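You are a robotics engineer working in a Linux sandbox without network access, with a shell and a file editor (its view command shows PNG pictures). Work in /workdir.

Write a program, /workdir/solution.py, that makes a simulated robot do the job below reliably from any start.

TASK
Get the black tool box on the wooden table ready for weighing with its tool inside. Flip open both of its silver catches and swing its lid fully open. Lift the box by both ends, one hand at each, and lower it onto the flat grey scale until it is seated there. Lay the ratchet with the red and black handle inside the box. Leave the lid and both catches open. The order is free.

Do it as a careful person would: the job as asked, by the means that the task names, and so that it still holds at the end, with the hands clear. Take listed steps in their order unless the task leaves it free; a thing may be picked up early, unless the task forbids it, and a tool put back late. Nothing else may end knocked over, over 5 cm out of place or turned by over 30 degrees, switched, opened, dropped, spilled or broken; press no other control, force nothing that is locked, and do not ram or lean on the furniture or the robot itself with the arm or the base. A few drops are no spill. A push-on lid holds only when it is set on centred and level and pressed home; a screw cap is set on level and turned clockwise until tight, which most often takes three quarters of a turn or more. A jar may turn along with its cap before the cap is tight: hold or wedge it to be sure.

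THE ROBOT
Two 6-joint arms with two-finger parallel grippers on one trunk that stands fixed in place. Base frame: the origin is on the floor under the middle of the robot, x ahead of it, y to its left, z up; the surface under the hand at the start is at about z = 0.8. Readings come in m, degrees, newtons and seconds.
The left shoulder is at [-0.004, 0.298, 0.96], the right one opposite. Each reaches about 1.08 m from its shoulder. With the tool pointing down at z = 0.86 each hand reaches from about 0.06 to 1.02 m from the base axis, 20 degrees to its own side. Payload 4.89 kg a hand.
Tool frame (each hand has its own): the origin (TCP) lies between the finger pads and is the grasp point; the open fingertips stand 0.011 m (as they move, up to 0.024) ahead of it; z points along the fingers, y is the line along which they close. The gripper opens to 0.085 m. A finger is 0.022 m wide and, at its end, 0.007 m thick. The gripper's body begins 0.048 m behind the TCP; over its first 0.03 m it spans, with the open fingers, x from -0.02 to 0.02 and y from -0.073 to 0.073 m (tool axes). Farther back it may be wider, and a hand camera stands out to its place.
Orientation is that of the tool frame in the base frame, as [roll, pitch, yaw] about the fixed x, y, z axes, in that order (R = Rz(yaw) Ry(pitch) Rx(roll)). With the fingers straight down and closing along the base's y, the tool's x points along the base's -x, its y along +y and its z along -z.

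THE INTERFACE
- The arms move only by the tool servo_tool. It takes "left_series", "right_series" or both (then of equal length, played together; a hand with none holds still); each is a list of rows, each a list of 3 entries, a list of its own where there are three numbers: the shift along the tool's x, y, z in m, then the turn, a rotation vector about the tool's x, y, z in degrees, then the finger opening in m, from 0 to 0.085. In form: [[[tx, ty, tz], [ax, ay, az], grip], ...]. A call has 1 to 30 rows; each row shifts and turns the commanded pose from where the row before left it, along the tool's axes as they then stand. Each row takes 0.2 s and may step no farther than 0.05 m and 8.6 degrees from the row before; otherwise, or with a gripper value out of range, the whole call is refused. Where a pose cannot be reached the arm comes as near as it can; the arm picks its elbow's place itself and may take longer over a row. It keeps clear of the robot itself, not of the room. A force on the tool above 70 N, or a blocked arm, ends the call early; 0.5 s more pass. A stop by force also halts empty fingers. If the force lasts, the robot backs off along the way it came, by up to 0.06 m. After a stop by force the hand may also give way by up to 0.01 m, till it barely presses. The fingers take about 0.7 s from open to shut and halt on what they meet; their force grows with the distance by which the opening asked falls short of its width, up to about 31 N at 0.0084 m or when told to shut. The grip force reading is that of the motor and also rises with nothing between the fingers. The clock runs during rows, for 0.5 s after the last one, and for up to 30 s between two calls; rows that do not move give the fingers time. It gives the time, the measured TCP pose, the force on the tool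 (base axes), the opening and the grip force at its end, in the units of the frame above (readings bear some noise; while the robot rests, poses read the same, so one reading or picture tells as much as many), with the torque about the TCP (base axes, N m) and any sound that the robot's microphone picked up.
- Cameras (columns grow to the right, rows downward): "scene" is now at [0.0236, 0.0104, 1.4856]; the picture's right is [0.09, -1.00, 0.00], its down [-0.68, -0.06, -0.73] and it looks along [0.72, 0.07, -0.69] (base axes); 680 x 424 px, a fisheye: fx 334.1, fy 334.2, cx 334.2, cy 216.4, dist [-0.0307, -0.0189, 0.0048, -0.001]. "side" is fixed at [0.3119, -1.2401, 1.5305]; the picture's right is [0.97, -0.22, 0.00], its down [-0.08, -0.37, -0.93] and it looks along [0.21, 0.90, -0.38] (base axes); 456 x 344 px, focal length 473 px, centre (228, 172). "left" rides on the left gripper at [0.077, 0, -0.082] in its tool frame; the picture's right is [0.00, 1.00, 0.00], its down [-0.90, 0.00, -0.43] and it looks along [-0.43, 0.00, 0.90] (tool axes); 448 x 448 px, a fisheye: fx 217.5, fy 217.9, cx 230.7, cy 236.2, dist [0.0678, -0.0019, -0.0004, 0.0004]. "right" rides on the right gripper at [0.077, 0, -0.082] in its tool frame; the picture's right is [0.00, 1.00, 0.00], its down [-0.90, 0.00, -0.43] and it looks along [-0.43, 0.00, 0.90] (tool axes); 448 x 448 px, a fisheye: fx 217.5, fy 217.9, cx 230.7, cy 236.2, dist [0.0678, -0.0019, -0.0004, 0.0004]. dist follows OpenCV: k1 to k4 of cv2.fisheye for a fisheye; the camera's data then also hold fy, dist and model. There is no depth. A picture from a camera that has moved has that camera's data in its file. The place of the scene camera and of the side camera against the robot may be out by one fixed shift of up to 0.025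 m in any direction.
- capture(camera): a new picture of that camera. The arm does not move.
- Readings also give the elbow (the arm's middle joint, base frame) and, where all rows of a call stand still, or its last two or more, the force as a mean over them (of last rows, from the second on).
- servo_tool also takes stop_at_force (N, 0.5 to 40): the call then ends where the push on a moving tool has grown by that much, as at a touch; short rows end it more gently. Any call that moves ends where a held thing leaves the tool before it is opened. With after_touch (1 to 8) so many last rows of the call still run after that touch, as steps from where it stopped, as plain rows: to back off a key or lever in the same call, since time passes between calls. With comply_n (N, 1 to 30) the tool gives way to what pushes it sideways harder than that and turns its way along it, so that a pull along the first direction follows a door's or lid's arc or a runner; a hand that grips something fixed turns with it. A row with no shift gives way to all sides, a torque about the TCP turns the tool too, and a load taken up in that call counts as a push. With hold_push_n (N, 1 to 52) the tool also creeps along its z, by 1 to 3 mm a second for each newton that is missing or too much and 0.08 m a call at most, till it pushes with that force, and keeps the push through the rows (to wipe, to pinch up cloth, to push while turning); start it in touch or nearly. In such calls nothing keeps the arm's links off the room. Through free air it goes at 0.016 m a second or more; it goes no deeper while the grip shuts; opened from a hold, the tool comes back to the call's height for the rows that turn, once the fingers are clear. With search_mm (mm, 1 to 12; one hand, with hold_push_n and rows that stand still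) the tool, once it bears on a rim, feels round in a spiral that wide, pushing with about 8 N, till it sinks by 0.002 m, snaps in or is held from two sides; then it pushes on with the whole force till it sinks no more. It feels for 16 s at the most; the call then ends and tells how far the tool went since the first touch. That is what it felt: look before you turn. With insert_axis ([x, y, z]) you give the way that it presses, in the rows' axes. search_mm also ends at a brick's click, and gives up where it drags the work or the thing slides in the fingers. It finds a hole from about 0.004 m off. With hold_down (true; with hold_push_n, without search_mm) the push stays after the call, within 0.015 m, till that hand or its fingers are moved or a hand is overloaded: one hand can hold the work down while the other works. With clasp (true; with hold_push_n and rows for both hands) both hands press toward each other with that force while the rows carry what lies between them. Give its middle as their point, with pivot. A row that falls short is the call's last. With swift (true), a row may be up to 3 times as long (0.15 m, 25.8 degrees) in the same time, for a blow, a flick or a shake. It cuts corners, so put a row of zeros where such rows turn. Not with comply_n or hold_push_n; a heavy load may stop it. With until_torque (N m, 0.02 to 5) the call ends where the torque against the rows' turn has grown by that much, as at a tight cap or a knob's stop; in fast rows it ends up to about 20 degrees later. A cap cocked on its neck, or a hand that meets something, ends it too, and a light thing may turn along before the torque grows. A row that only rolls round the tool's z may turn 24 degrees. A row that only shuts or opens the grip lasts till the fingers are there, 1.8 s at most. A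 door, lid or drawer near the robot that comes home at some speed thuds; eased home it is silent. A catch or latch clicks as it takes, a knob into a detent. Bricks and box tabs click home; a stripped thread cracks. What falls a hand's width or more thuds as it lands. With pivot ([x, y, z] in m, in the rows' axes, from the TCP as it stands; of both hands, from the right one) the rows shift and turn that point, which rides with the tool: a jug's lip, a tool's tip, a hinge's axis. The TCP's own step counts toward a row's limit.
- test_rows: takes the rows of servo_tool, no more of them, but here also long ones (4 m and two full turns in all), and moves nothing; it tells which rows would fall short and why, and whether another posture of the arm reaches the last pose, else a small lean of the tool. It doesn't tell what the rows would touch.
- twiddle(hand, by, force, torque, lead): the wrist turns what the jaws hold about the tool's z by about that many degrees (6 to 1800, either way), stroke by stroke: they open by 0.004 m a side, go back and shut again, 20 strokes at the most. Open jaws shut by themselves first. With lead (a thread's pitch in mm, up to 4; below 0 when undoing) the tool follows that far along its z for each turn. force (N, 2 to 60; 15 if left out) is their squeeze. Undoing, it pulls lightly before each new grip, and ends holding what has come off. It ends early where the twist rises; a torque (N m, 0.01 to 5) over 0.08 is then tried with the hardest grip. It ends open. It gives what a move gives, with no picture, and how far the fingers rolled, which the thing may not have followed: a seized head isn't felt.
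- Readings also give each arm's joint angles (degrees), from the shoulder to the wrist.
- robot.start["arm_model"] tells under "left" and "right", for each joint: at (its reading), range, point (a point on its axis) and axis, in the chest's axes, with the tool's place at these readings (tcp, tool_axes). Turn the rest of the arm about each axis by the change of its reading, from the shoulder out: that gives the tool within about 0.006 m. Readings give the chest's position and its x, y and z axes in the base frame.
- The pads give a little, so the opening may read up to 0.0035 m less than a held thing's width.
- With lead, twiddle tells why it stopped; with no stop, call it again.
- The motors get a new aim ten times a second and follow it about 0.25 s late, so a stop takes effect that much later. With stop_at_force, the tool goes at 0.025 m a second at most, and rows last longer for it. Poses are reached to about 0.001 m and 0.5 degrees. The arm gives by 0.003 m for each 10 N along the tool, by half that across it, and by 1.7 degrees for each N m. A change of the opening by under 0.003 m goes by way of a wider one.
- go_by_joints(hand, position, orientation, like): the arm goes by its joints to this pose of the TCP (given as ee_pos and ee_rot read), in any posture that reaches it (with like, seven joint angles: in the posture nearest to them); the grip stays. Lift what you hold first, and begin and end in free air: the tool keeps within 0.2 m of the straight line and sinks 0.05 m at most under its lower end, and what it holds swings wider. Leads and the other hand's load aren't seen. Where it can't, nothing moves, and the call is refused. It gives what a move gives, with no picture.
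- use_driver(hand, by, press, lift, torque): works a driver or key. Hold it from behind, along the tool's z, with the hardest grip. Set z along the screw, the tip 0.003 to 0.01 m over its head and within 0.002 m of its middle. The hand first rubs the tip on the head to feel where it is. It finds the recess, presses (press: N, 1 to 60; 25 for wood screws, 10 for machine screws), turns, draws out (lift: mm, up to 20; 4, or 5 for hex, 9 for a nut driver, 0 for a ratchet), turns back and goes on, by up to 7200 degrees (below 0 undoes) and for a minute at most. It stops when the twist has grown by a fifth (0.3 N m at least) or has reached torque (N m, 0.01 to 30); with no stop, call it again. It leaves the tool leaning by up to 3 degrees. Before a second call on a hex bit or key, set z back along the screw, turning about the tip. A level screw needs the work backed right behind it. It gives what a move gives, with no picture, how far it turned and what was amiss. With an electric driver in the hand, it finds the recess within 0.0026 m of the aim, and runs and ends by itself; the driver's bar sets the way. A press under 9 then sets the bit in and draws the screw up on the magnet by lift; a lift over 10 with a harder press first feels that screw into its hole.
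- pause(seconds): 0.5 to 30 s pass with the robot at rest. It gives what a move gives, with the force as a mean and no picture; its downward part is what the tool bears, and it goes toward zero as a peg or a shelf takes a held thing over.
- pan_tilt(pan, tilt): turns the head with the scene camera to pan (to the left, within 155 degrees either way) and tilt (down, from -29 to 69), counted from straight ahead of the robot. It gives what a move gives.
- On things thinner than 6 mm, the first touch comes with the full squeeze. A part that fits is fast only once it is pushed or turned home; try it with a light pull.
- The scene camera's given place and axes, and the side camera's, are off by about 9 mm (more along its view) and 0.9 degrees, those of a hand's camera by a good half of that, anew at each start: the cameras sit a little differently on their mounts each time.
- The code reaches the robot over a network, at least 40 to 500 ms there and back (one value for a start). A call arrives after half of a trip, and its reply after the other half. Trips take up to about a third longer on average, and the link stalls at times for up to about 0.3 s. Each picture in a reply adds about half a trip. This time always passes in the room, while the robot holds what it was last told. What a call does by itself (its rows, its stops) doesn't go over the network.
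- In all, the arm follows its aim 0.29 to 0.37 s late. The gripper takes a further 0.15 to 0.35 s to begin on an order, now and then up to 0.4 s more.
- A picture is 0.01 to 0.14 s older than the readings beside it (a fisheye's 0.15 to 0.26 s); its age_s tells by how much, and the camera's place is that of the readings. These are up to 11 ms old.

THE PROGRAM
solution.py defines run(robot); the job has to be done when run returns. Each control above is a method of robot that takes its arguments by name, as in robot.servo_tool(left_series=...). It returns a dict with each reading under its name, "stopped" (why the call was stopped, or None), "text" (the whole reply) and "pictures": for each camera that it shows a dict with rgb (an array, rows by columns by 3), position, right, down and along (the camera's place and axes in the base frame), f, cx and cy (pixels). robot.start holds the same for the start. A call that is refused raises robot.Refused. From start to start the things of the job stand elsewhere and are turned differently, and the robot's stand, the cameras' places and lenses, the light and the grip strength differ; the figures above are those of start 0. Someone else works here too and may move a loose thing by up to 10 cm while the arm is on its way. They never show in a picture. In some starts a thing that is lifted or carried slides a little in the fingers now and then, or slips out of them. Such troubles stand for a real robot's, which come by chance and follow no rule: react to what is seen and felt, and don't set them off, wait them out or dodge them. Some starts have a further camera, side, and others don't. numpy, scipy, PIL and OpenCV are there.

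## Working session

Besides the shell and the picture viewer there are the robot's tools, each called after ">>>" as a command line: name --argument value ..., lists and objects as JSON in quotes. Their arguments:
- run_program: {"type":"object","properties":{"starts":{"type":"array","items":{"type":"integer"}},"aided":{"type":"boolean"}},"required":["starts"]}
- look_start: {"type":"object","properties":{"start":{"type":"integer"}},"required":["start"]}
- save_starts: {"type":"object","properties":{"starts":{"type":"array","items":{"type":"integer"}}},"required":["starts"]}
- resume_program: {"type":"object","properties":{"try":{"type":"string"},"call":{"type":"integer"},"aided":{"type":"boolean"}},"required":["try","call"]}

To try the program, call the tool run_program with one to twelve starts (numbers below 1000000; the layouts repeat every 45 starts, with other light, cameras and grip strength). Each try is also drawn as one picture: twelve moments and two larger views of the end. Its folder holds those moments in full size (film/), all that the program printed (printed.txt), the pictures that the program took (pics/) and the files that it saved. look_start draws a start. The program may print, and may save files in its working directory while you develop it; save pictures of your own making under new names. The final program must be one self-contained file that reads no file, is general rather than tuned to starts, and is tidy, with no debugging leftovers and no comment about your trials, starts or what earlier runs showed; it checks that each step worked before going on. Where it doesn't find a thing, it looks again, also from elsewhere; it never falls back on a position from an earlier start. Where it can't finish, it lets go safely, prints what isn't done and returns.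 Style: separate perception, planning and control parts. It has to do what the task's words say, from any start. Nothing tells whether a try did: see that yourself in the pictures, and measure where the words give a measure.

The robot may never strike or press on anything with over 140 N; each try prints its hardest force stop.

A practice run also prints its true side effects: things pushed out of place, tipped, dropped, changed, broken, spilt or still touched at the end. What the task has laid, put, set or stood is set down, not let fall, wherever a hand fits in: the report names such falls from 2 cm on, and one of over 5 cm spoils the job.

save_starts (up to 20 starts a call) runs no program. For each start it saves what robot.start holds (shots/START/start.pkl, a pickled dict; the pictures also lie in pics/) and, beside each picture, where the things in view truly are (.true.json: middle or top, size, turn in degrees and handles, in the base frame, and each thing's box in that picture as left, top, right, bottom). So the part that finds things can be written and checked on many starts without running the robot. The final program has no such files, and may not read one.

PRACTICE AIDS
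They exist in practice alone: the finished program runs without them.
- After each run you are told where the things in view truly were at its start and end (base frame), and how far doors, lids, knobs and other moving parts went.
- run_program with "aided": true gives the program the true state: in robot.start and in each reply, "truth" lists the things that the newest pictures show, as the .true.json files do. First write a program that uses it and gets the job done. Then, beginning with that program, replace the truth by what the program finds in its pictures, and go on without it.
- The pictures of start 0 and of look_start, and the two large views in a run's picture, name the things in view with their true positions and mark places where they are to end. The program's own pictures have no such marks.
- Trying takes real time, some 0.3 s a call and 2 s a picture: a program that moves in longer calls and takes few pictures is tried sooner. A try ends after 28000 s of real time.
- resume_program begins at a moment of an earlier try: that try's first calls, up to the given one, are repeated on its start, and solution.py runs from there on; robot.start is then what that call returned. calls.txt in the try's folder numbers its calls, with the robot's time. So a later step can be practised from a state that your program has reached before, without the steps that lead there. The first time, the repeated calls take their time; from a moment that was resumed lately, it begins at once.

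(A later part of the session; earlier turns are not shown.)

View /workdir/runs/046_start155/film.png

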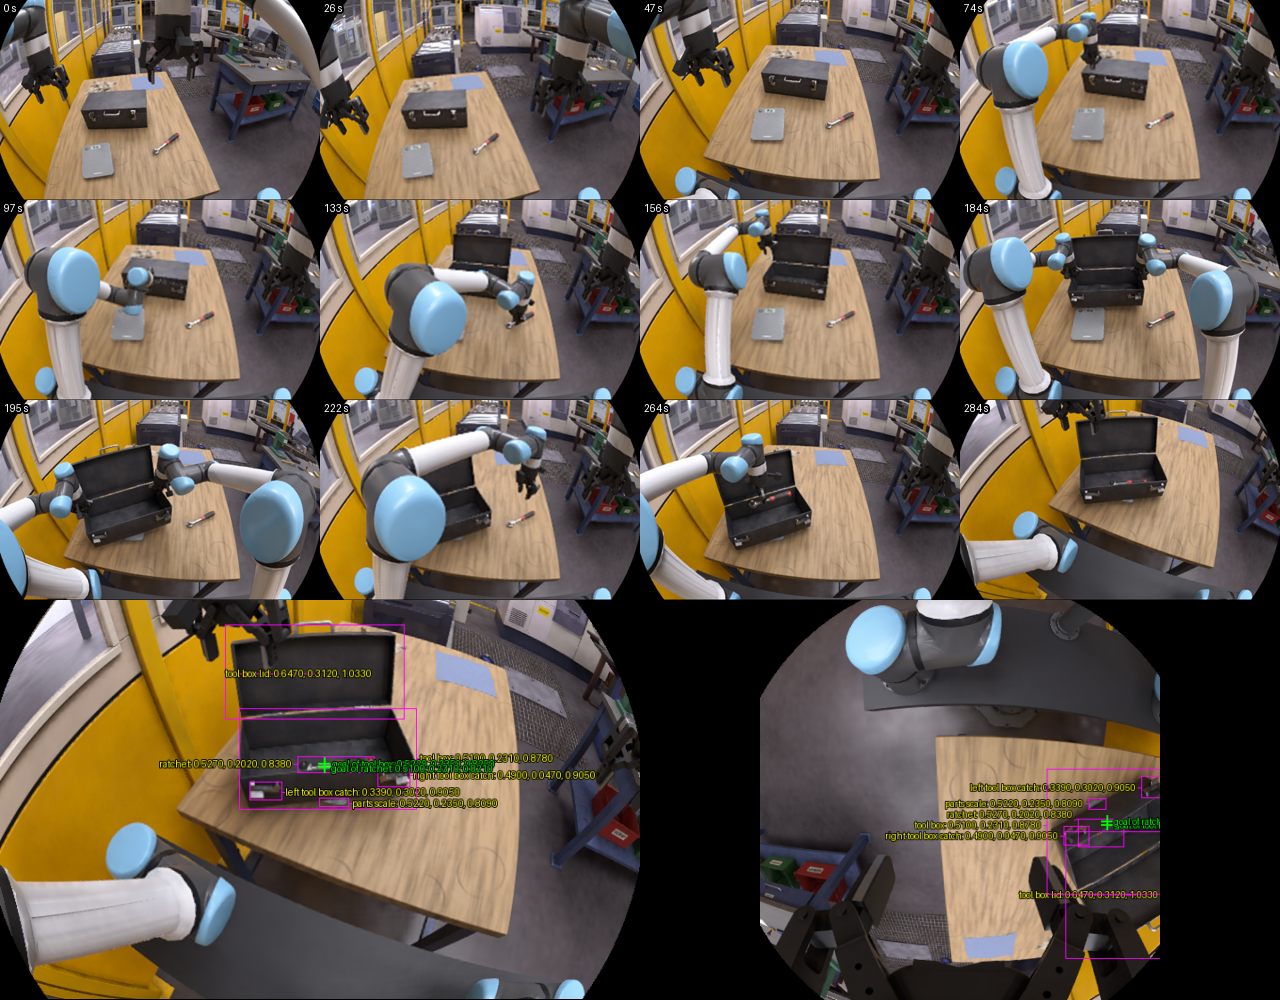

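```bash
cd /workdir; python3 - <<'E'
import cv2,glob,numpy as np
ims=[]
for s in range(144,156):
    f=sorted(glob.glob(f'runs/046_start{s}/film/*.png'))[-1]
    im=cv2.resize(cv2.imread(f),(480,300),interpolation=cv2.INTER_AREA); cv2.putText(im,str(s),(10,30),0,1,(0,0,255),2); ims.append(im)
cv2.imwrite('/tmp/a.png',np.vstack([np.hstack(ims[i:i+4]) for i in (0,4,8)]))
E
grep -n -i "left\b.*tool\|stop\|leant" runs/046_start155/calls.txt | head; ls runs/046_start155/film
```

```text
00_0s.png
01_26s.png
02_47s.png
03_74s.png
04_97s.png
05_133s.png
06_156s.png
07_184s.png
08_195s.png
09_222s.png
10_264s.png
11_284s.png
```

View /tmp/a.png

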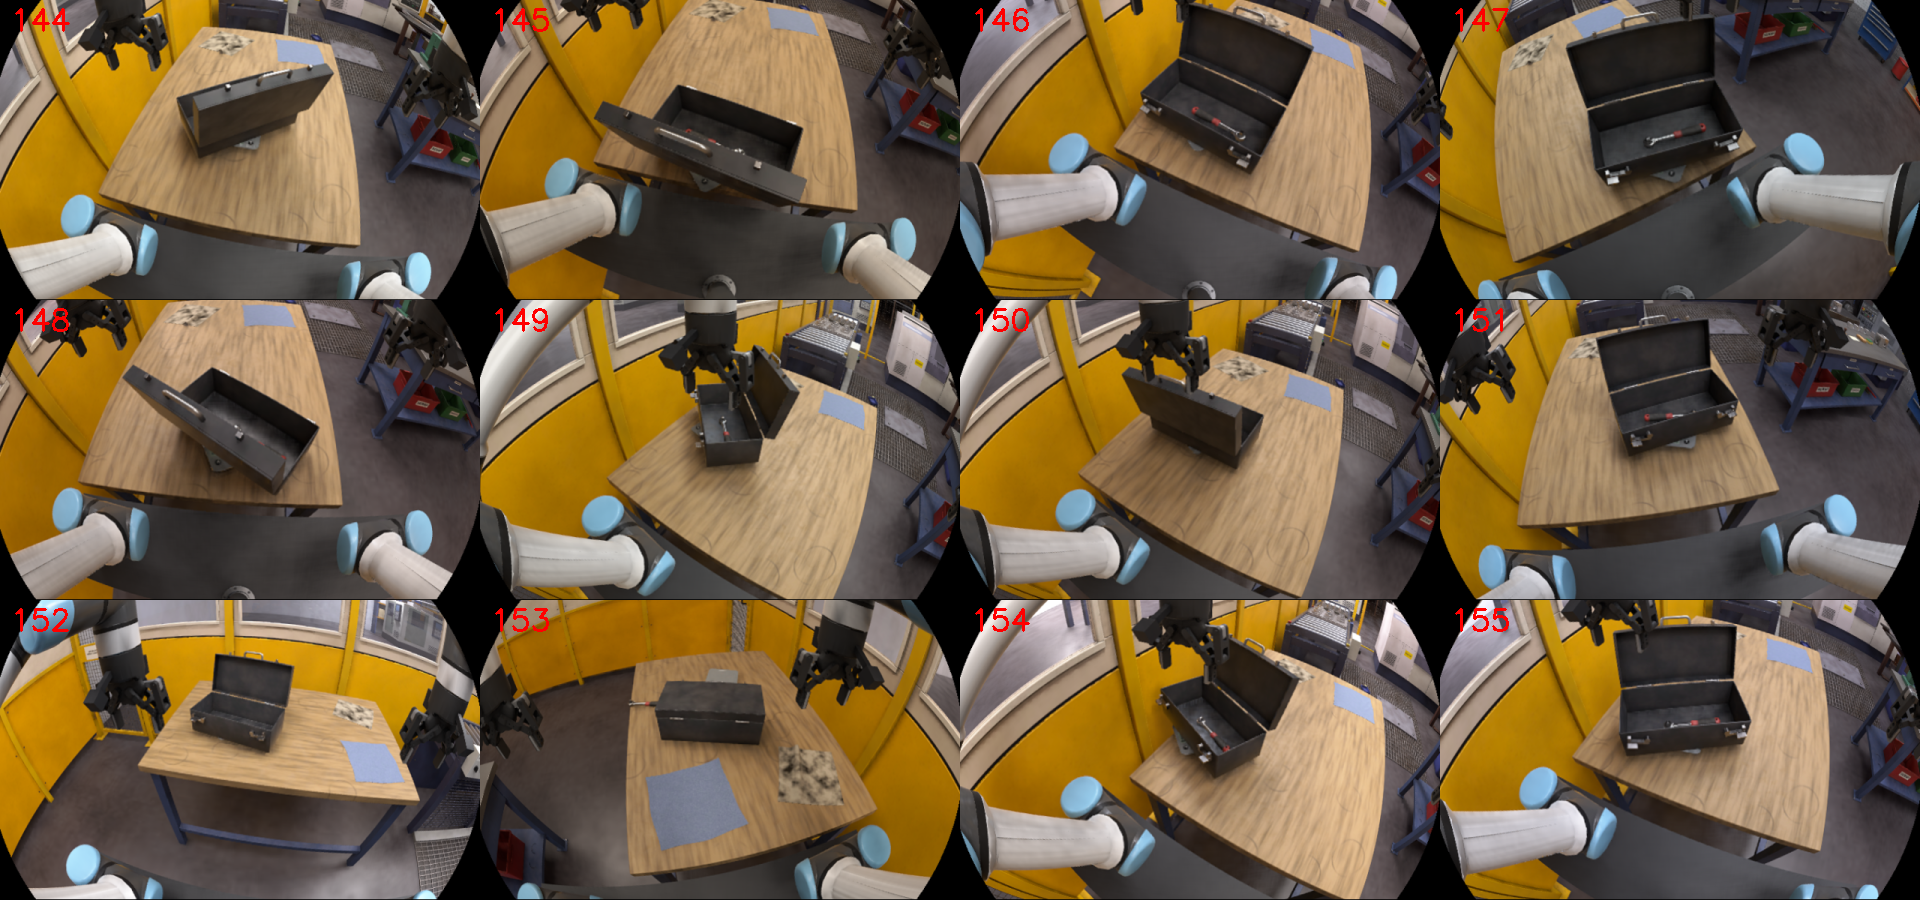

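>>> run_program --starts '[156,157,158,159,160,161,162,163,164,165,166,167]'

```text
start 156: the program ran to its end; ended at 297 s after 105 calls; force stops 0; side effects: none; picture: runs/047_start156/film.png
truly, at the start (base frame, m): left tool box catch middle [0.968, -0.015, 0.918], turned to 0.0 degrees (shut 0.0, open 80.0); right tool box catch middle [0.924, 0.238, 0.918], turned to 0.0 degrees (shut 0.0, open 80.0); tool box lid middle [0.841, 0.093, 0.952], turned to -0.0 degrees (shut 0.0, open 105.0); tool box middle [0.837, 0.093, 0.86], turned -170.0 degrees; parts scale middle [0.568, 0.032, 0.809], turned 160.0 degrees; ratchet middle [0.396, -0.301, 0.816], turned -158.0 degrees
truly, at the end (base frame, m): left tool box catch middle [0.482, -0.138, 0.905], turned to 80.0 degrees (shut 0.0, open 80.0); right tool box catch middle [0.751, -0.015, 0.905], turned to 80.0 degrees (shut 0.0, open 80.0); tool box lid middle [0.504, 0.169, 1.033], turned to 105.0 degrees (shut 0.0, open 105.0); tool box middle [0.57, 0.024, 0.878], turned 115.0 degrees; parts scale middle [0.568, 0.031, 0.809], turned 160.0 degrees; ratchet middle [0.604, 0.038, 0.838], turned -155.0 degrees; inside of the tool box top [0.57, 0.024, 0.821], turned 115.0 degrees
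truly, parts that move: left tool box catch turns from 0 (shut) to 80 (open) degrees: 0 at the start, 0 to 80 on the way, 80 at the end; right tool box catch turns from 0 (shut) to 80 (open) degrees: 0 at the start, 0 to 80 on the way, 80 at the end; tool box lid turns from 0 (shut) to 105 (open) degrees: -0 at the start, -0 to 105 on the way, 105 at the end; parts scale tare button slides from 0 (shut) to 2 (open) mm: -0 at the start, -0 to 2 on the way, 2 at the end
The open box stands on the scale with the ratchet in it.

start 157: the program ran to its end; ended at 250 s after 97 calls; force stops 0; side effects: none; picture: runs/047_start157/film.png
truly, at the start (base frame, m): left tool box catch middle [0.753, 0.05, 0.918], turned to 0.0 degrees (shut 0.0, open 80.0); right tool box catch middle [0.808, -0.201, 0.918], turned to 0.0 degrees (shut 0.0, open 80.0); tool box lid middle [0.885, -0.053, 0.952], turned to -0.0 degrees (shut 0.0, open 105.0); tool box middle [0.889, -0.052, 0.86], turned 12.0 degrees; parts scale middle [0.594, 0.068, 0.809], turned -64.0 degrees; ratchet middle [0.661, -0.315, 0.816], turned -57.0 degrees
truly, at the end (base frame, m): left tool box catch middle [0.415, 0.093, 0.905], turned to 80.0 degrees (shut 0.0, open 80.0); right tool box catch middle [0.637, -0.103, 0.905], turned to 80.0 degrees (shut 0.0, open 80.0); tool box lid middle [0.705, 0.198, 1.033], turned to 105.0 degrees (shut 0.0, open 105.0); tool box middle [0.599, 0.078, 0.878], turned 49.0 degrees; parts scale middle [0.594, 0.068, 0.809], turned -64.0 degrees; ratchet middle [0.627, 0.055, 0.838], turned 139.0 degrees; inside of the tool box top [0.599, 0.078, 0.821], turned 49.0 degrees
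truly, parts that move: left tool box catch turns from 0 (shut) to 80 (open) degrees: 0 at the start, 0 to 80 on the way, 80 at the end; right tool box catch turns from 0 (shut) to 80 (open) degrees: 0 at the start, 0 to 80 on the way, 80 at the end; tool box lid turns from 0 (shut) to 105 (open) degrees: -0 at the start, -0 to 105 on the way, 105 at the end; parts scale tare button slides from 0 (shut) to 2 (open) mm: -0 at the start, -0 to -0 on the way, -0 at the end
The open box stands on the scale with the ratchet in it.

start 158: the program ran to its end; ended at 257 s after 101 calls; force stops 0; side effects: none; picture: runs/047_start158/film.png
truly, at the start (base frame, m): left tool box catch middle [0.554, -0.061, 0.918], turned to 0.0 degrees (shut 0.0, open 80.0); right tool box catch middle [0.81, -0.082, 0.918], turned to 0.0 degrees (shut 0.0, open 80.0); tool box lid middle [0.691, 0.035, 0.952], turned to -0.0 degrees (shut 0.0, open 105.0); tool box middle [0.691, 0.039, 0.86], turned 85.0 degrees; parts scale middle [0.334, 0.115, 0.809], turned 141.0 degrees; ratchet middle [0.304, -0.176, 0.816], turned -180.0 degrees
truly, at the end (base frame, m): left tool box catch middle [0.156, 0.038, 0.905], turned to 80.0 degrees (shut 0.0, open 80.0); right tool box catch middle [0.441, -0.045, 0.905], turned to 80.0 degrees (shut 0.0, open 80.0); tool box lid middle [0.373, 0.256, 1.033], turned to 105.0 degrees (shut 0.0, open 105.0); tool box middle [0.329, 0.103, 0.878], turned 74.0 degrees; parts scale middle [0.334, 0.115, 0.809], turned 141.0 degrees; ratchet middle [0.364, 0.093, 0.838], turned 164.0 degrees; inside of the tool box top [0.329, 0.103, 0.821], turned 74.0 degrees
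truly, parts that move: left tool box catch turns from 0 (shut) to 80 (open) degrees: 0 at the start, 0 to 80 on the way, 80 at the end; right tool box catch turns from 0 (shut) to 80 (open) degrees: 0 at the start, 0 to 80 on the way, 80 at the end; tool box lid turns from 0 (shut) to 105 (open) degrees: -0 at the start, -0 to 105 on the way, 105 at the end; parts scale tare button slides from 0 (shut) to 2 (open) mm: -0 at the start, -0 to -0 on the way, -0 at the end
The open box stands on the scale with the ratchet in it.

start 159: the program ran to its end; ended at 237 s after 101 calls; force stops 0; side effects: none; picture: runs/047_start159/film.png
truly, at the start (base frame, m): left tool box catch middle [0.762, 0.328, 0.918], turned to 0.0 degrees (shut 0.0, open 80.0); right tool box catch middle [0.741, 0.072, 0.918], turned to 0.0 degrees (shut 0.0, open 80.0); tool box lid middle [0.858, 0.191, 0.952], turned to -0.0 degrees (shut 0.0, open 105.0); tool box middle [0.862, 0.191, 0.86], turned -5.0 degrees; parts scale middle [0.494, 0.271, 0.809], turned 59.0 degrees; ratchet middle [0.481, -0.225, 0.816], turned 66.0 degrees
truly, at the end (base frame, m): left tool box catch middle [0.356, 0.406, 0.905], turned to 80.0 degrees (shut 0.0, open 80.0); right tool box catch middle [0.387, 0.111, 0.905], turned to 80.0 degrees (shut 0.0, open 80.0); tool box lid middle [0.64, 0.288, 1.033], turned to 105.0 degrees (shut 0.0, open 105.0); tool box middle [0.482, 0.271, 0.878], turned 6.0 degrees; parts scale middle [0.494, 0.271, 0.809], turned 59.0 degrees; ratchet middle [0.486, 0.236, 0.838], turned 97.0 degrees; inside of the tool box top [0.482, 0.271, 0.821], turned 6.0 degrees
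truly, parts that move: left tool box catch turns from 0 (shut) to 80 (open) degrees: 0 at the start, 0 to 80 on the way, 80 at the end; right tool box catch turns from 0 (shut) to 80 (open) degrees: 0 at the start, 0 to 80 on the way, 80 at the end; tool box lid turns from 0 (shut) to 105 (open) degrees: -0 at the start, -0 to 105 on the way, 105 at the end; parts scale tare button slides from 0 (shut) to 2 (open) mm: -0 at the start, -0 to -0 on the way, -0 at the end
The open box stands on the scale with the ratchet in it.

start 160: the program ran to its end; ended at 372 s after 156 calls; force stops 0; side effects: none; picture: runs/047_start160/film.png
truly, at the start (base frame, m): left tool box catch middle [0.781, 0.181, 0.918], turned to 0.0 degrees (shut 0.0, open 80.0); right tool box catch middle [1.036, 0.206, 0.918], turned to 0.0 degrees (shut 0.0, open 80.0); tool box lid middle [0.898, 0.3, 0.952], turned to -0.0 degrees (shut 0.0, open 105.0); tool box middle [0.898, 0.304, 0.86], turned 95.0 degrees; parts scale middle [0.478, 0.28, 0.809], turned 155.0 degrees; ratchet middle [0.418, -0.243, 0.816], turned 141.0 degrees
truly, at the end (base frame, m): left tool box catch middle [0.291, 0.208, 0.905], turned to 80.0 degrees (shut 0.0, open 80.0); right tool box catch middle [0.58, 0.141, 0.905], turned to 80.0 degrees (shut 0.0, open 80.0); tool box lid middle [0.496, 0.437, 1.033], turned to 105.0 degrees (shut 0.0, open 105.0); tool box middle [0.46, 0.282, 0.878], turned 77.0 degrees; parts scale middle [0.461, 0.293, 0.809], turned 143.0 degrees; ratchet middle [0.497, 0.273, 0.838], turned 167.0 degrees; inside of the tool box top [0.46, 0.282, 0.821], turned 77.0 degrees
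truly, parts that move: left tool box catch turns from 0 (shut) to 80 (open) degrees: 0 at the start, 0 to 80 on the way, 80 at the end; right tool box catch turns from 0 (shut) to 80 (open) degrees: 0 at the start, 0 to 80 on the way, 80 at the end; tool box lid turns from 0 (shut) to 105 (open) degrees: -0 at the start, -0 to 105 on the way, 105 at the end; parts scale tare button slides from 0 (shut) to 2 (open) mm: -0 at the start, -0 to -0 on the way, -0 at the end
Setback: the box is not borne by both hands.
The open box stands on the scale with the ratchet in it.

start 161: the program ran to its end; ended at 255 s after 99 calls; force stops 0; side effects: none; picture: runs/047_start161/film.png
truly, at the start (base frame, m): left tool box catch middle [0.748, 0.25, 0.918], turned to 0.0 degrees (shut 0.0, open 80.0); right tool box catch middle [0.83, 0.007, 0.918], turned to 0.0 degrees (shut 0.0, open 80.0); tool box lid middle [0.89, 0.163, 0.952], turned to -0.0 degrees (shut 0.0, open 105.0); tool box middle [0.894, 0.164, 0.86], turned 18.0 degrees; parts scale middle [0.553, 0.244, 0.809], turned 104.0 degrees; ratchet middle [0.5, -0.169, 0.816], turned 18.0 degrees
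truly, at the end (base frame, m): left tool box catch middle [0.36, 0.267, 0.905], turned to 80.0 degrees (shut 0.0, open 80.0); right tool box catch middle [0.565, 0.052, 0.905], turned to 80.0 degrees (shut 0.0, open 80.0); tool box lid middle [0.658, 0.346, 1.033], turned to 105.0 degrees (shut 0.0, open 105.0); tool box middle [0.543, 0.236, 0.878], turned 44.0 degrees; parts scale middle [0.553, 0.244, 0.809], turned 104.0 degrees; ratchet middle [0.569, 0.213, 0.838], turned 134.0 degrees; inside of the tool box top [0.543, 0.236, 0.821], turned 44.0 degrees
truly, parts that move: left tool box catch turns from 0 (shut) to 80 (open) degrees: 0 at the start, 0 to 80 on the way, 80 at the end; right tool box catch turns from 0 (shut) to 80 (open) degrees: 0 at the start, 0 to 80 on the way, 80 at the end; tool box lid turns from 0 (shut) to 105 (open) degrees: -0 at the start, -0 to 105 on the way, 105 at the end; parts scale tare button slides from 0 (shut) to 2 (open) mm: -0 at the start, -0 to -0 on the way, -0 at the end
The open box stands on the scale with the ratchet in it.

start 162: the program ran to its end; ended at 354 s after 129 calls; force stops 0; side effects: none; picture: runs/047_start162/film.png
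truly, at the start (base frame, m): left tool box catch middle [1.01, 0.002, 0.918], turned to 0.0 degrees (shut 0.0, open 80.0); right tool box catch middle [0.897, 0.232, 0.918], turned to 0.0 degrees (shut 0.0, open 80.0); tool box lid middle [0.857, 0.07, 0.952], turned to -0.0 degrees (shut 0.0, open 105.0); tool box middle [0.854, 0.068, 0.86], turned -154.0 degrees; parts scale middle [0.512, 0.332, 0.809], turned -87.0 degrees; ratchet middle [0.497, -0.23, 0.816], turned 111.0 degrees; parts scale tare button middle [0.429, 0.273, 0.819], slid to -0.0 (shut 0.0, open 0.002)
truly, at the end (base frame, m): left tool box catch middle [0.712, 0.287, 0.905], turned to 80.0 degrees (shut 0.0, open 80.0); right tool box catch middle [0.522, 0.515, 0.905], turned to 80.0 degrees (shut 0.0, open 80.0); tool box lid middle [0.409, 0.228, 1.033], turned to 105.0 degrees (shut 0.0, open 105.0); tool box middle [0.532, 0.33, 0.878], turned -140.0 degrees; parts scale middle [0.512, 0.332, 0.809], turned -87.0 degrees; ratchet middle [0.561, 0.312, 0.838], turned 146.0 degrees; inside of the tool box top [0.532, 0.33, 0.821], turned -140.0 degrees
truly, parts that move: left tool box catch turns from 0 (shut) to 80 (open) degrees: 0 at the start, 0 to 80 on the way, 80 at the end; right tool box catch turns from 0 (shut) to 80 (open) degrees: 0 at the start, 0 to 80 on the way, 80 at the end; tool box lid turns from 0 (shut) to 105 (open) degrees: -0 at the start, -0 to 105 on the way, 105 at the end; parts scale tare button slides from 0 (shut) to 2 (open) mm: -0 at the start, -0 to -0 on the way, -0 at the end
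The open box stands on the scale with the ratchet in it.

start 163: the program ran to its end; ended at 286 s after 108 calls; force stops 0; side effects: none; picture: runs/047_start163/film.png
truly, at the start (base frame, m): left tool box catch middle [0.861, 0.457, 0.918], turned to 0.0 degrees (shut 0.0, open 80.0); right tool box catch middle [0.736, 0.233, 0.918], turned to 0.0 degrees (shut 0.0, open 80.0); tool box lid middle [0.892, 0.293, 0.952], turned to -0.0 degrees (shut 0.0, open 105.0); tool box middle [0.895, 0.291, 0.86], turned -29.0 degrees; parts scale middle [0.494, 0.251, 0.809], turned 174.0 degrees; ratchet middle [0.493, -0.001, 0.816], turned 177.0 degrees
truly, at the end (base frame, m): left tool box catch middle [0.544, 0.422, 0.905], turned to 80.0 degrees (shut 0.0, open 80.0); right tool box catch middle [0.317, 0.231, 0.905], turned to 80.0 degrees (shut 0.0, open 80.0); tool box lid middle [0.604, 0.12, 1.033], turned to 105.0 degrees (shut 0.0, open 105.0); tool box middle [0.501, 0.242, 0.878], turned -50.0 degrees; parts scale middle [0.494, 0.251, 0.809], turned 174.0 degrees; ratchet middle [0.449, 0.197, 0.838], turned 40.0 degrees; inside of the tool box top [0.501, 0.242, 0.821], turned -50.0 degrees
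truly, parts that move: left tool box catch turns from 0 (shut) to 80 (open) degrees: 0 at the start, 0 to 80 on the way, 80 at the end; right tool box catch turns from 0 (shut) to 80 (open) degrees: 0 at the start, 0 to 80 on the way, 80 at the end; tool box lid turns from 0 (shut) to 105 (open) degrees: -0 at the start, -0 to 105 on the way, 105 at the end; parts scale tare button slides from 0 (shut) to 2 (open) mm: -0 at the start, -0 to -0 on the way, -0 at the end
The open box stands on the scale with the ratchet in it.

start 164: the program ran to its end; ended at 306 s after 120 calls; force stops 0; side effects: none; picture: runs/047_start164/film.png
truly, at the start (base frame, m): left tool box catch middle [0.795, 0.029, 0.918], turned to 0.0 degrees (shut 0.0, open 80.0); right tool box catch middle [0.557, -0.068, 0.918], turned to 0.0 degrees (shut 0.0, open 80.0); tool box lid middle [0.717, -0.118, 0.952], turned to -0.0 degrees (shut 0.0, open 105.0); tool box middle [0.718, -0.122, 0.86], turned -68.0 degrees; parts scale middle [0.315, 0.023, 0.809], turned -1.0 degrees; ratchet middle [0.547, -0.34, 0.816], turned 1.0 degrees
truly, at the end (base frame, m): left tool box catch middle [0.307, 0.22, 0.905], turned to 80.0 degrees (shut 0.0, open 80.0); right tool box catch middle [0.123, -0.013, 0.905], turned to 80.0 degrees (shut 0.0, open 80.0); tool box lid middle [0.426, -0.064, 1.033], turned to 105.0 degrees (shut 0.0, open 105.0); tool box middle [0.302, 0.035, 0.878], turned -38.0 degrees; parts scale middle [0.315, 0.023, 0.809], turned -1.0 degrees; ratchet middle [0.282, 0.023, 0.838], turned -113.0 degrees; inside of the tool box top [0.302, 0.035, 0.821], turned -38.0 degrees
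truly, parts that move: left tool box catch turns from 0 (shut) to 80 (open) degrees: 0 at the start, 0 to 80 on the way, 80 at the end; right tool box catch turns from 0 (shut) to 80 (open) degrees: 0 at the start, 0 to 80 on the way, 80 at the end; tool box lid turns from 0 (shut) to 105 (open) degrees: -0 at the start, -0 to 105 on the way, 105 at the end; parts scale tare button slides from 0 (shut) to 2 (open) mm: -0 at the start, -0 to -0 on the way, -0 at the end
The open box stands on the scale with the ratchet in it.

start 165: the program ran to its end; ended at 338 s after 130 calls; force stops 0; side effects: none; picture: runs/047_start165/film.png
truly, at the start (base frame, m): left tool box catch middle [0.685, 0.31, 0.918], turned to 0.0 degrees (shut 0.0, open 80.0); right tool box catch middle [0.808, 0.084, 0.918], turned to 0.0 degrees (shut 0.0, open 80.0); tool box lid middle [0.841, 0.248, 0.952], turned to -0.0 degrees (shut 0.0, open 105.0); tool box middle [0.844, 0.25, 0.86], turned 29.0 degrees; parts scale middle [0.494, 0.066, 0.809], turned 33.0 degrees; ratchet middle [0.807, -0.158, 0.816], turned -149.0 degrees
truly, at the end (base frame, m): left tool box catch middle [0.429, 0.246, 0.905], turned to 80.0 degrees (shut 0.0, open 80.0); right tool box catch middle [0.33, -0.034, 0.905], turned to 80.0 degrees (shut 0.0, open 80.0); tool box lid middle [0.634, 0.017, 1.033], turned to 105.0 degrees (shut 0.0, open 105.0); tool box middle [0.484, 0.069, 0.878], turned -19.0 degrees; parts scale middle [0.494, 0.066, 0.809], turned 33.0 degrees; ratchet middle [0.461, 0.007, 0.838], turned 70.0 degrees; inside of the tool box top [0.484, 0.069, 0.821], turned -19.0 degrees
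truly, parts that move: left tool box catch turns from 0 (shut) to 80 (open) degrees: 0 at the start, 0 to 80 on the way, 80 at the end; right tool box catch turns from 0 (shut) to 80 (open) degrees: 0 at the start, 0 to 80 on the way, 80 at the end; tool box lid turns from 0 (shut) to 105 (open) degrees: -0 at the start, -0 to 105 on the way, 105 at the end; parts scale tare button slides from 0 (shut) to 2 (open) mm: -0 at the start, -0 to -0 on the way, -0 at the end
The open box stands on the scale with the ratchet in it.

start 166: the program ran to its end; ended at 264 s after 100 calls; force stops 0; side effects: none; picture: runs/047_start166/film.png
truly, at the start (base frame, m): left tool box catch middle [0.564, 0.299, 0.918], turned to 0.0 degrees (shut 0.0, open 80.0); right tool box catch middle [0.566, 0.043, 0.918], turned to 0.0 degrees (shut 0.0, open 80.0); tool box lid middle [0.672, 0.172, 0.952], turned to -0.0 degrees (shut 0.0, open 105.0); tool box middle [0.676, 0.172, 0.86], turned 0.0 degrees; parts scale middle [0.416, 0.079, 0.809], turned 173.0 degrees; ratchet middle [0.409, -0.338, 0.816], turned -133.0 degrees
truly, at the end (base frame, m): left tool box catch middle [0.472, 0.251, 0.905], turned to 80.0 degrees (shut 0.0, open 80.0); right tool box catch middle [0.24, 0.066, 0.905], turned to 80.0 degrees (shut 0.0, open 80.0); tool box lid middle [0.524, -0.052, 1.033], turned to 105.0 degrees (shut 0.0, open 105.0); tool box middle [0.425, 0.072, 0.878], turned -51.0 degrees; parts scale middle [0.416, 0.079, 0.809], turned 174.0 degrees; ratchet middle [0.375, 0.036, 0.838], turned 38.0 degrees; inside of the tool box top [0.425, 0.072, 0.821], turned -51.0 degrees
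truly, parts that move: left tool box catch turns from 0 (shut) to 80 (open) degrees: 0 at the start, 0 to 80 on the way, 80 at the end; right tool box catch turns from 0 (shut) to 80 (open) degrees: 0 at the start, 0 to 80 on the way, 80 at the end; tool box lid turns from 0 (shut) to 105 (open) degrees: -0 at the start, -0 to 105 on the way, 105 at the end; parts scale tare button slides from 0 (shut) to 2 (open) mm: -0 at the start, -0 to -0 on the way, -0 at the end
The open box stands on the scale with the ratchet in it.

start 167: the program ran to its end; ended at 259 s after 99 calls; force stops 0; side effects: none; picture: runs/047_start167/film.png
truly, at the start (base frame, m): left tool box catch middle [0.801, 0.191, 0.918], turned to 0.0 degrees (shut 0.0, open 80.0); right tool box catch middle [0.721, -0.053, 0.918], turned to 0.0 degrees (shut 0.0, open 80.0); tool box lid middle [0.862, 0.036, 0.952], turned to -0.0 degrees (shut 0.0, open 105.0); tool box middle [0.866, 0.035, 0.86], turned -18.0 degrees; parts scale middle [0.519, 0.121, 0.809], turned 100.0 degrees; ratchet middle [0.419, -0.12, 0.816], turned -138.0 degrees
truly, at the end (base frame, m): left tool box catch middle [0.327, 0.13, 0.905], turned to 80.0 degrees (shut 0.0, open 80.0); right tool box catch middle [0.547, -0.069, 0.905], turned to 80.0 degrees (shut 0.0, open 80.0); tool box lid middle [0.618, 0.23, 1.033], turned to 105.0 degrees (shut 0.0, open 105.0); tool box middle [0.511, 0.112, 0.878], turned 48.0 degrees; parts scale middle [0.519, 0.121, 0.809], turned 100.0 degrees; ratchet middle [0.537, 0.089, 0.838], turned 138.0 degrees; inside of the tool box top [0.511, 0.112, 0.821], turned 48.0 degrees
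truly, parts that move: left tool box catch turns from 0 (shut) to 80 (open) degrees: 0 at the start, 0 to 80 on the way, 80 at the end; right tool box catch turns from 0 (shut) to 80 (open) degrees: 0 at the start, 0 to 80 on the way, 80 at the end; tool box lid turns from 0 (shut) to 105 (open) degrees: -0 at the start, -0 to 105 on the way, 105 at the end; parts scale tare button slides from 0 (shut) to 2 (open) mm: -0 at the start, -0 to -0 on the way, -0 at the end
The open box stands on the scale with the ratchet in it.
```

```bash
cd /workdir; cat > t42.py <<'E'
import numpy as np
D={144:(.608,.124,-143,.598,.118,-89),145:(.317,.067,167,.307,.071,-140),146:(.416,.192,-8,.428,.192,52),147:(.351,-.184,-11,.34,-.182,-138),148:(.41,.028,146,.399,.038,-154),149:(.674,.466,-47,.662,.475,171),150:(.628,.372,177,.639,.37,65),151:(.592,-.1,12,.581,-.102,-108),152:(.915,.204,-15,.934,.196,16),154:(.575,.385,-25,.56,.393,-129),155:(.51,.231,31,.522,.235,99),
156:(.57,.024,115,.568,.031,160),157:(.599,.078,49,.594,.068,-64),158:(.329,.103,74,.334,.115,141),159:(.482,.271,6,.494,.271,59),160:(.46,.282,77,.461,.293,143),161:(.543,.236,44,.553,.244,104),162:(.532,.33,-140,.512,.332,-87),163:(.501,.242,-50,.494,.251,174),164:(.302,.035,-38,.315,.023,-1),165:(.484,.069,-19,.494,.066,33),166:(.425,.072,-51,.416,.079,174),167:(.511,.112,48,.519,.121,100)}
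def R(a): a=np.radians(a); return np.array([[np.cos(a),-np.sin(a)],[np.sin(a),np.cos(a)]])
for s,(bx,by,ba,sx,sy,sa) in D.items():
    b=R(ba).T@(np.array([sx,sy])+R(sa)@(0.055,-0.086)-(bx,by)); o=R(ba).T@(np.array([bx-sx,by-sy]))
    print(s,'button x %.0f gap %.1f'%(b[0]*1000,(abs(b[0])-0.11)*1000),'offset',(o*1000).round(),'rel yaw',(ba-sa+180)%360-180)
E
python3 t42.py; cat dev.py | head -80; tail -45 runs/047_start156/calls.txt | tr '\n' ';'
```

```text
144 button x 114 gap 3.5 offset [-12.   1.] rel yaw -54
145 button x 112 gap 2.4 offset [-11.   2.] rel yaw -53
146 button x 114 gap 3.9 offset [-12.  -2.] rel yaw -60
147 button x -113 gap 3.0 offset [11.  0.] rel yaw 127
148 button x 117 gap 6.7 offset [-15.   2.] rel yaw -60
149 button x -111 gap 1.1 offset [15.  3.] rel yaw 142
150 button x -111 gap 1.4 offset [11. -1.] rel yaw 112
151 button x -113 gap 3.2 offset [11. -0.] rel yaw 120
152 button x 112 gap 1.9 offset [-20.   3.] rel yaw -31
154 button x -114 gap 3.7 offset [17. -1.] rel yaw 104
155 button x 113 gap 2.7 offset [-12.   3.] rel yaw -68
156 button x 107 gap -3.1 offset [-7.  1.] rel yaw -45
157 button x -111 gap 1.5 offset [11.  3.] rel yaw 113
158 button x 114 gap 3.6 offset [-13.   1.] rel yaw -67
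159 button x 114 gap 3.7 offset [-12.   1.] rel yaw -53
160 button x 112 gap 1.9 offset [-11.  -2.] rel yaw -66
161 button x 115 gap 4.7 offset [-13.   1.] rel yaw -60
162 button x 116 gap 5.8 offset [-14.  14.] rel yaw -53
163 button x -111 gap 0.7 offset [11. -0.] rel yaw 136
164 button x 113 gap 3.3 offset [-18.   1.] rel yaw -37
165 button x 112 gap 2.1 offset [-10.  -0.] rel yaw -52
166 button x -111 gap 0.8 offset [11.  3.] rel yaw 135
167 button x 114 gap 3.7 offset [-12.  -0.] rel yaw -52


# ---- development trace (not part of the final program)
import time as _time
np.set_printoptions(precision=3, suppress=True, linewidth=220)
_T = {}
_LOG = open("trace.txt", "w")
def _say(*a):
    print(*a, file=_LOG, flush=True)
class _Spy:
    def __init__(s, robot):
        s.r = robot; s.start = robot.start; s.Refused = robot.Refused; s.n = 0; s.note(robot.start); s.clock = 0
    def note(s, r):
        for t in r.get("truth", []) or []: _T[t["name"]] = t
    def __getattr__(s, name):
        def call(**k):
            r = getattr(s.r, name)(**k); s.n += 1; s.note(r); s.clock = r.get("clock", s.clock)
            if name == "servo_tool":
                known = ('mean force', 'clock', '_ee_', 'contact_force', 'wrist_torque', '_width', 'gripper_force', 'joint angles', '_elbow', 'joints allow', 'chest', 'head pan', 'stops so far')
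                extra = [l[:110] for l in r['text'].split('\n') if l and not any(q in l for q in known)]
                hs = [h for h in HANDS if h + "_series" in k]
                _say('  #%d t%.0f n%d' % (s.n, r['clock'], len(k[hs[0] + '_series'])), *["%s %s F%s M%s w%.4f" % (h[0], np.array(r[h + '_ee_pos']), np.array(r.get(h + '_mean force', r[h + '_contact_force'])).round(1), np.array(r[h + '_wrist_torque']), r[h + '_width']) for h in hs], extra or '')
                for l in extra:
                    if 'leant' in l or 'thud' in l or 'blocked' in l: print('!! #%d' % s.n, l)
            elif name == "capture": _say('  #%d pic %s' % (s.n, k['camera']))
            return r
        return call
def _err(frame, name):
    if frame is None: return 'None'
    t = _T.get(name)
    own = '(%.4f %.4f %.1f)' % (*frame[:2, 3], yaw_of(frame))
    if not t or 'yaw' not in t: return own
    return own + ' err(%.1f %.1f %.1f)' % (*(1000 * (frame[:2, 3] - t['centre'][:2])), wrapped(yaw_of(frame) - t['yaw']))
def _wrap(cls, name, show=None):
    f = getattr(cls, name)
    def g(self, *a, **k):
        if show is None: _say('%s.%s' % (cls.__name__, name), *[x for x in a if isinstance(x, str)])
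        r = f(self, *a, **k)
        if show is not None: _say('%s.%s ->' % (cls.__name__, name), show(self, r, a))
        return r
    setattr(cls, name, g)
for _n in ('flip_catch', 'open_lid', 'pick', 'lay', 'drag'): _wrap(Skills, _n)
for _n in ('take', 'leave'): _wrap(Porter, _n)
_wrap(Porter, 'lower', lambda s, r, a: str(r - TABLE_Z))
for _n in ('survey', 'open_box', 'put_ratchet_in', 'carry', 'let_go'): _wrap(Job, _n)
for _n in ('search_box', 'follow_box', 'tell_front'): _wrap(Eyes, _n, lambda s, r, a: '%s lid %.0f %s sp%.1f' % (r, s.world.lid, _err(s.world.box, 'tool box'), 1000 * s.tracker.box_spread()))
_wrap(Eyes, 'search_scale', lambda s, r, a: '%s %s' % (r, _err(s.world.scale, 'parts scale')))
_wrap(Eyes, 'search_ratchet', lambda s, r, a: '%s in=%s %s' % (r, s.world.ratchet_inside, _err(s.world.ratchet, 'ratchet')))
_wrap(Tracker, 'update', lambda s, r, a: '%d %.2f' % r)
_hc = handle_evidence
def handle_evidence(*a):
    r = _hc(*a); _say('   handle %.2f' % r); return r
import pickle as _pickle
_VIEWS = open('views.pkl', 'wb'); _ev = Eyes.views
def _views(self, cameras, bulk, pictures=None):
    woods = dict(self.woods); out = _ev(self, cameras, bulk, pictures)
    _pickle.dump(dict(n=self.robot.n, cams=[(v.camera, v.stated) for v in out], bulk=bulk, woods=woods, state=self.tracker.state, cov=self.tracker.covariance, world={k: v for k, v in vars(self.world).items() if k != 'bare'}, truth=dict(_T)), _VIEWS); _VIEWS.flush()
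    return out
Eyes.views = _views
_ps = plan_steps
def plan_steps(planner, world):
    t = _time.time(); steps = _ps(planner, world)
    txt = 'plan: ' + ' '.join(s.kind if s.goal is None else 'carry%s(%.2f,%.2f,%.0f)' % ('S' * int(s.onto_scale), *s.goal[:2, 3], yaw_of(s.goal)) for s in steps) + ' %.0fs' % (_time.time() - t)
    print(txt); _say(txt); return steps
_init = Setback.__init__
def _noted(self, *a): _say('SETBACK', *a); _init(self, *a)
Setback.__init__ = _noted
def run(robot):
    spy = _Spy(robot); job = Job(spy)
    try: job.run()
    finally: print('calls', spy.n, 'clock', spy.clock); _say('mounts', job.eyes.tracker.state[6:] * np.tile([1000] * 3 + [1] * 3, 3))
61 167.4 s servo_tool;62 173.3 s servo_tool;63 178.3 s servo_tool;64 178.8 s capture;65 183.7 s servo_tool;66 188.2 s servo_tool;67 191.7 s servo_tool;68 193.7 s servo_tool;69 198.9 s servo_tool;70 203.0 s servo_tool;71 203.6 s capture;72 209.7 s servo_tool;73 211.0 s servo_tool;74 212.6 s servo_tool;75 215.3 s servo_tool;76 220.7 s servo_tool;77 226.1 s servo_tool;78 227.9 s servo_tool;79 231.2 s servo_tool;80 231.6 s capture;81 232.5 s capture;82 238.9 s servo_tool;83 239.3 s capture;84 247.5 s servo_tool;85 247.9 s capture;86 250.1 s servo_tool;87 253.7 s servo_tool;88 255.6 s servo_tool;89 257.4 s servo_tool;90 260.1 s servo_tool;91 261.8 s servo_tool;92 266.5 s servo_tool;93 271.2 s servo_tool;94 271.7 s capture;95 272.4 s capture;96 277.5 s servo_tool;97 281.9 s servo_tool;98 283.6 s servo_tool;99 287.4 s servo_tool;100 288.0 s capture;101 293.5 s servo_tool;102 295.1 s pan_tilt;103 295.5 s capture;104 296.2 s capture;105 296.9 s capture;
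```

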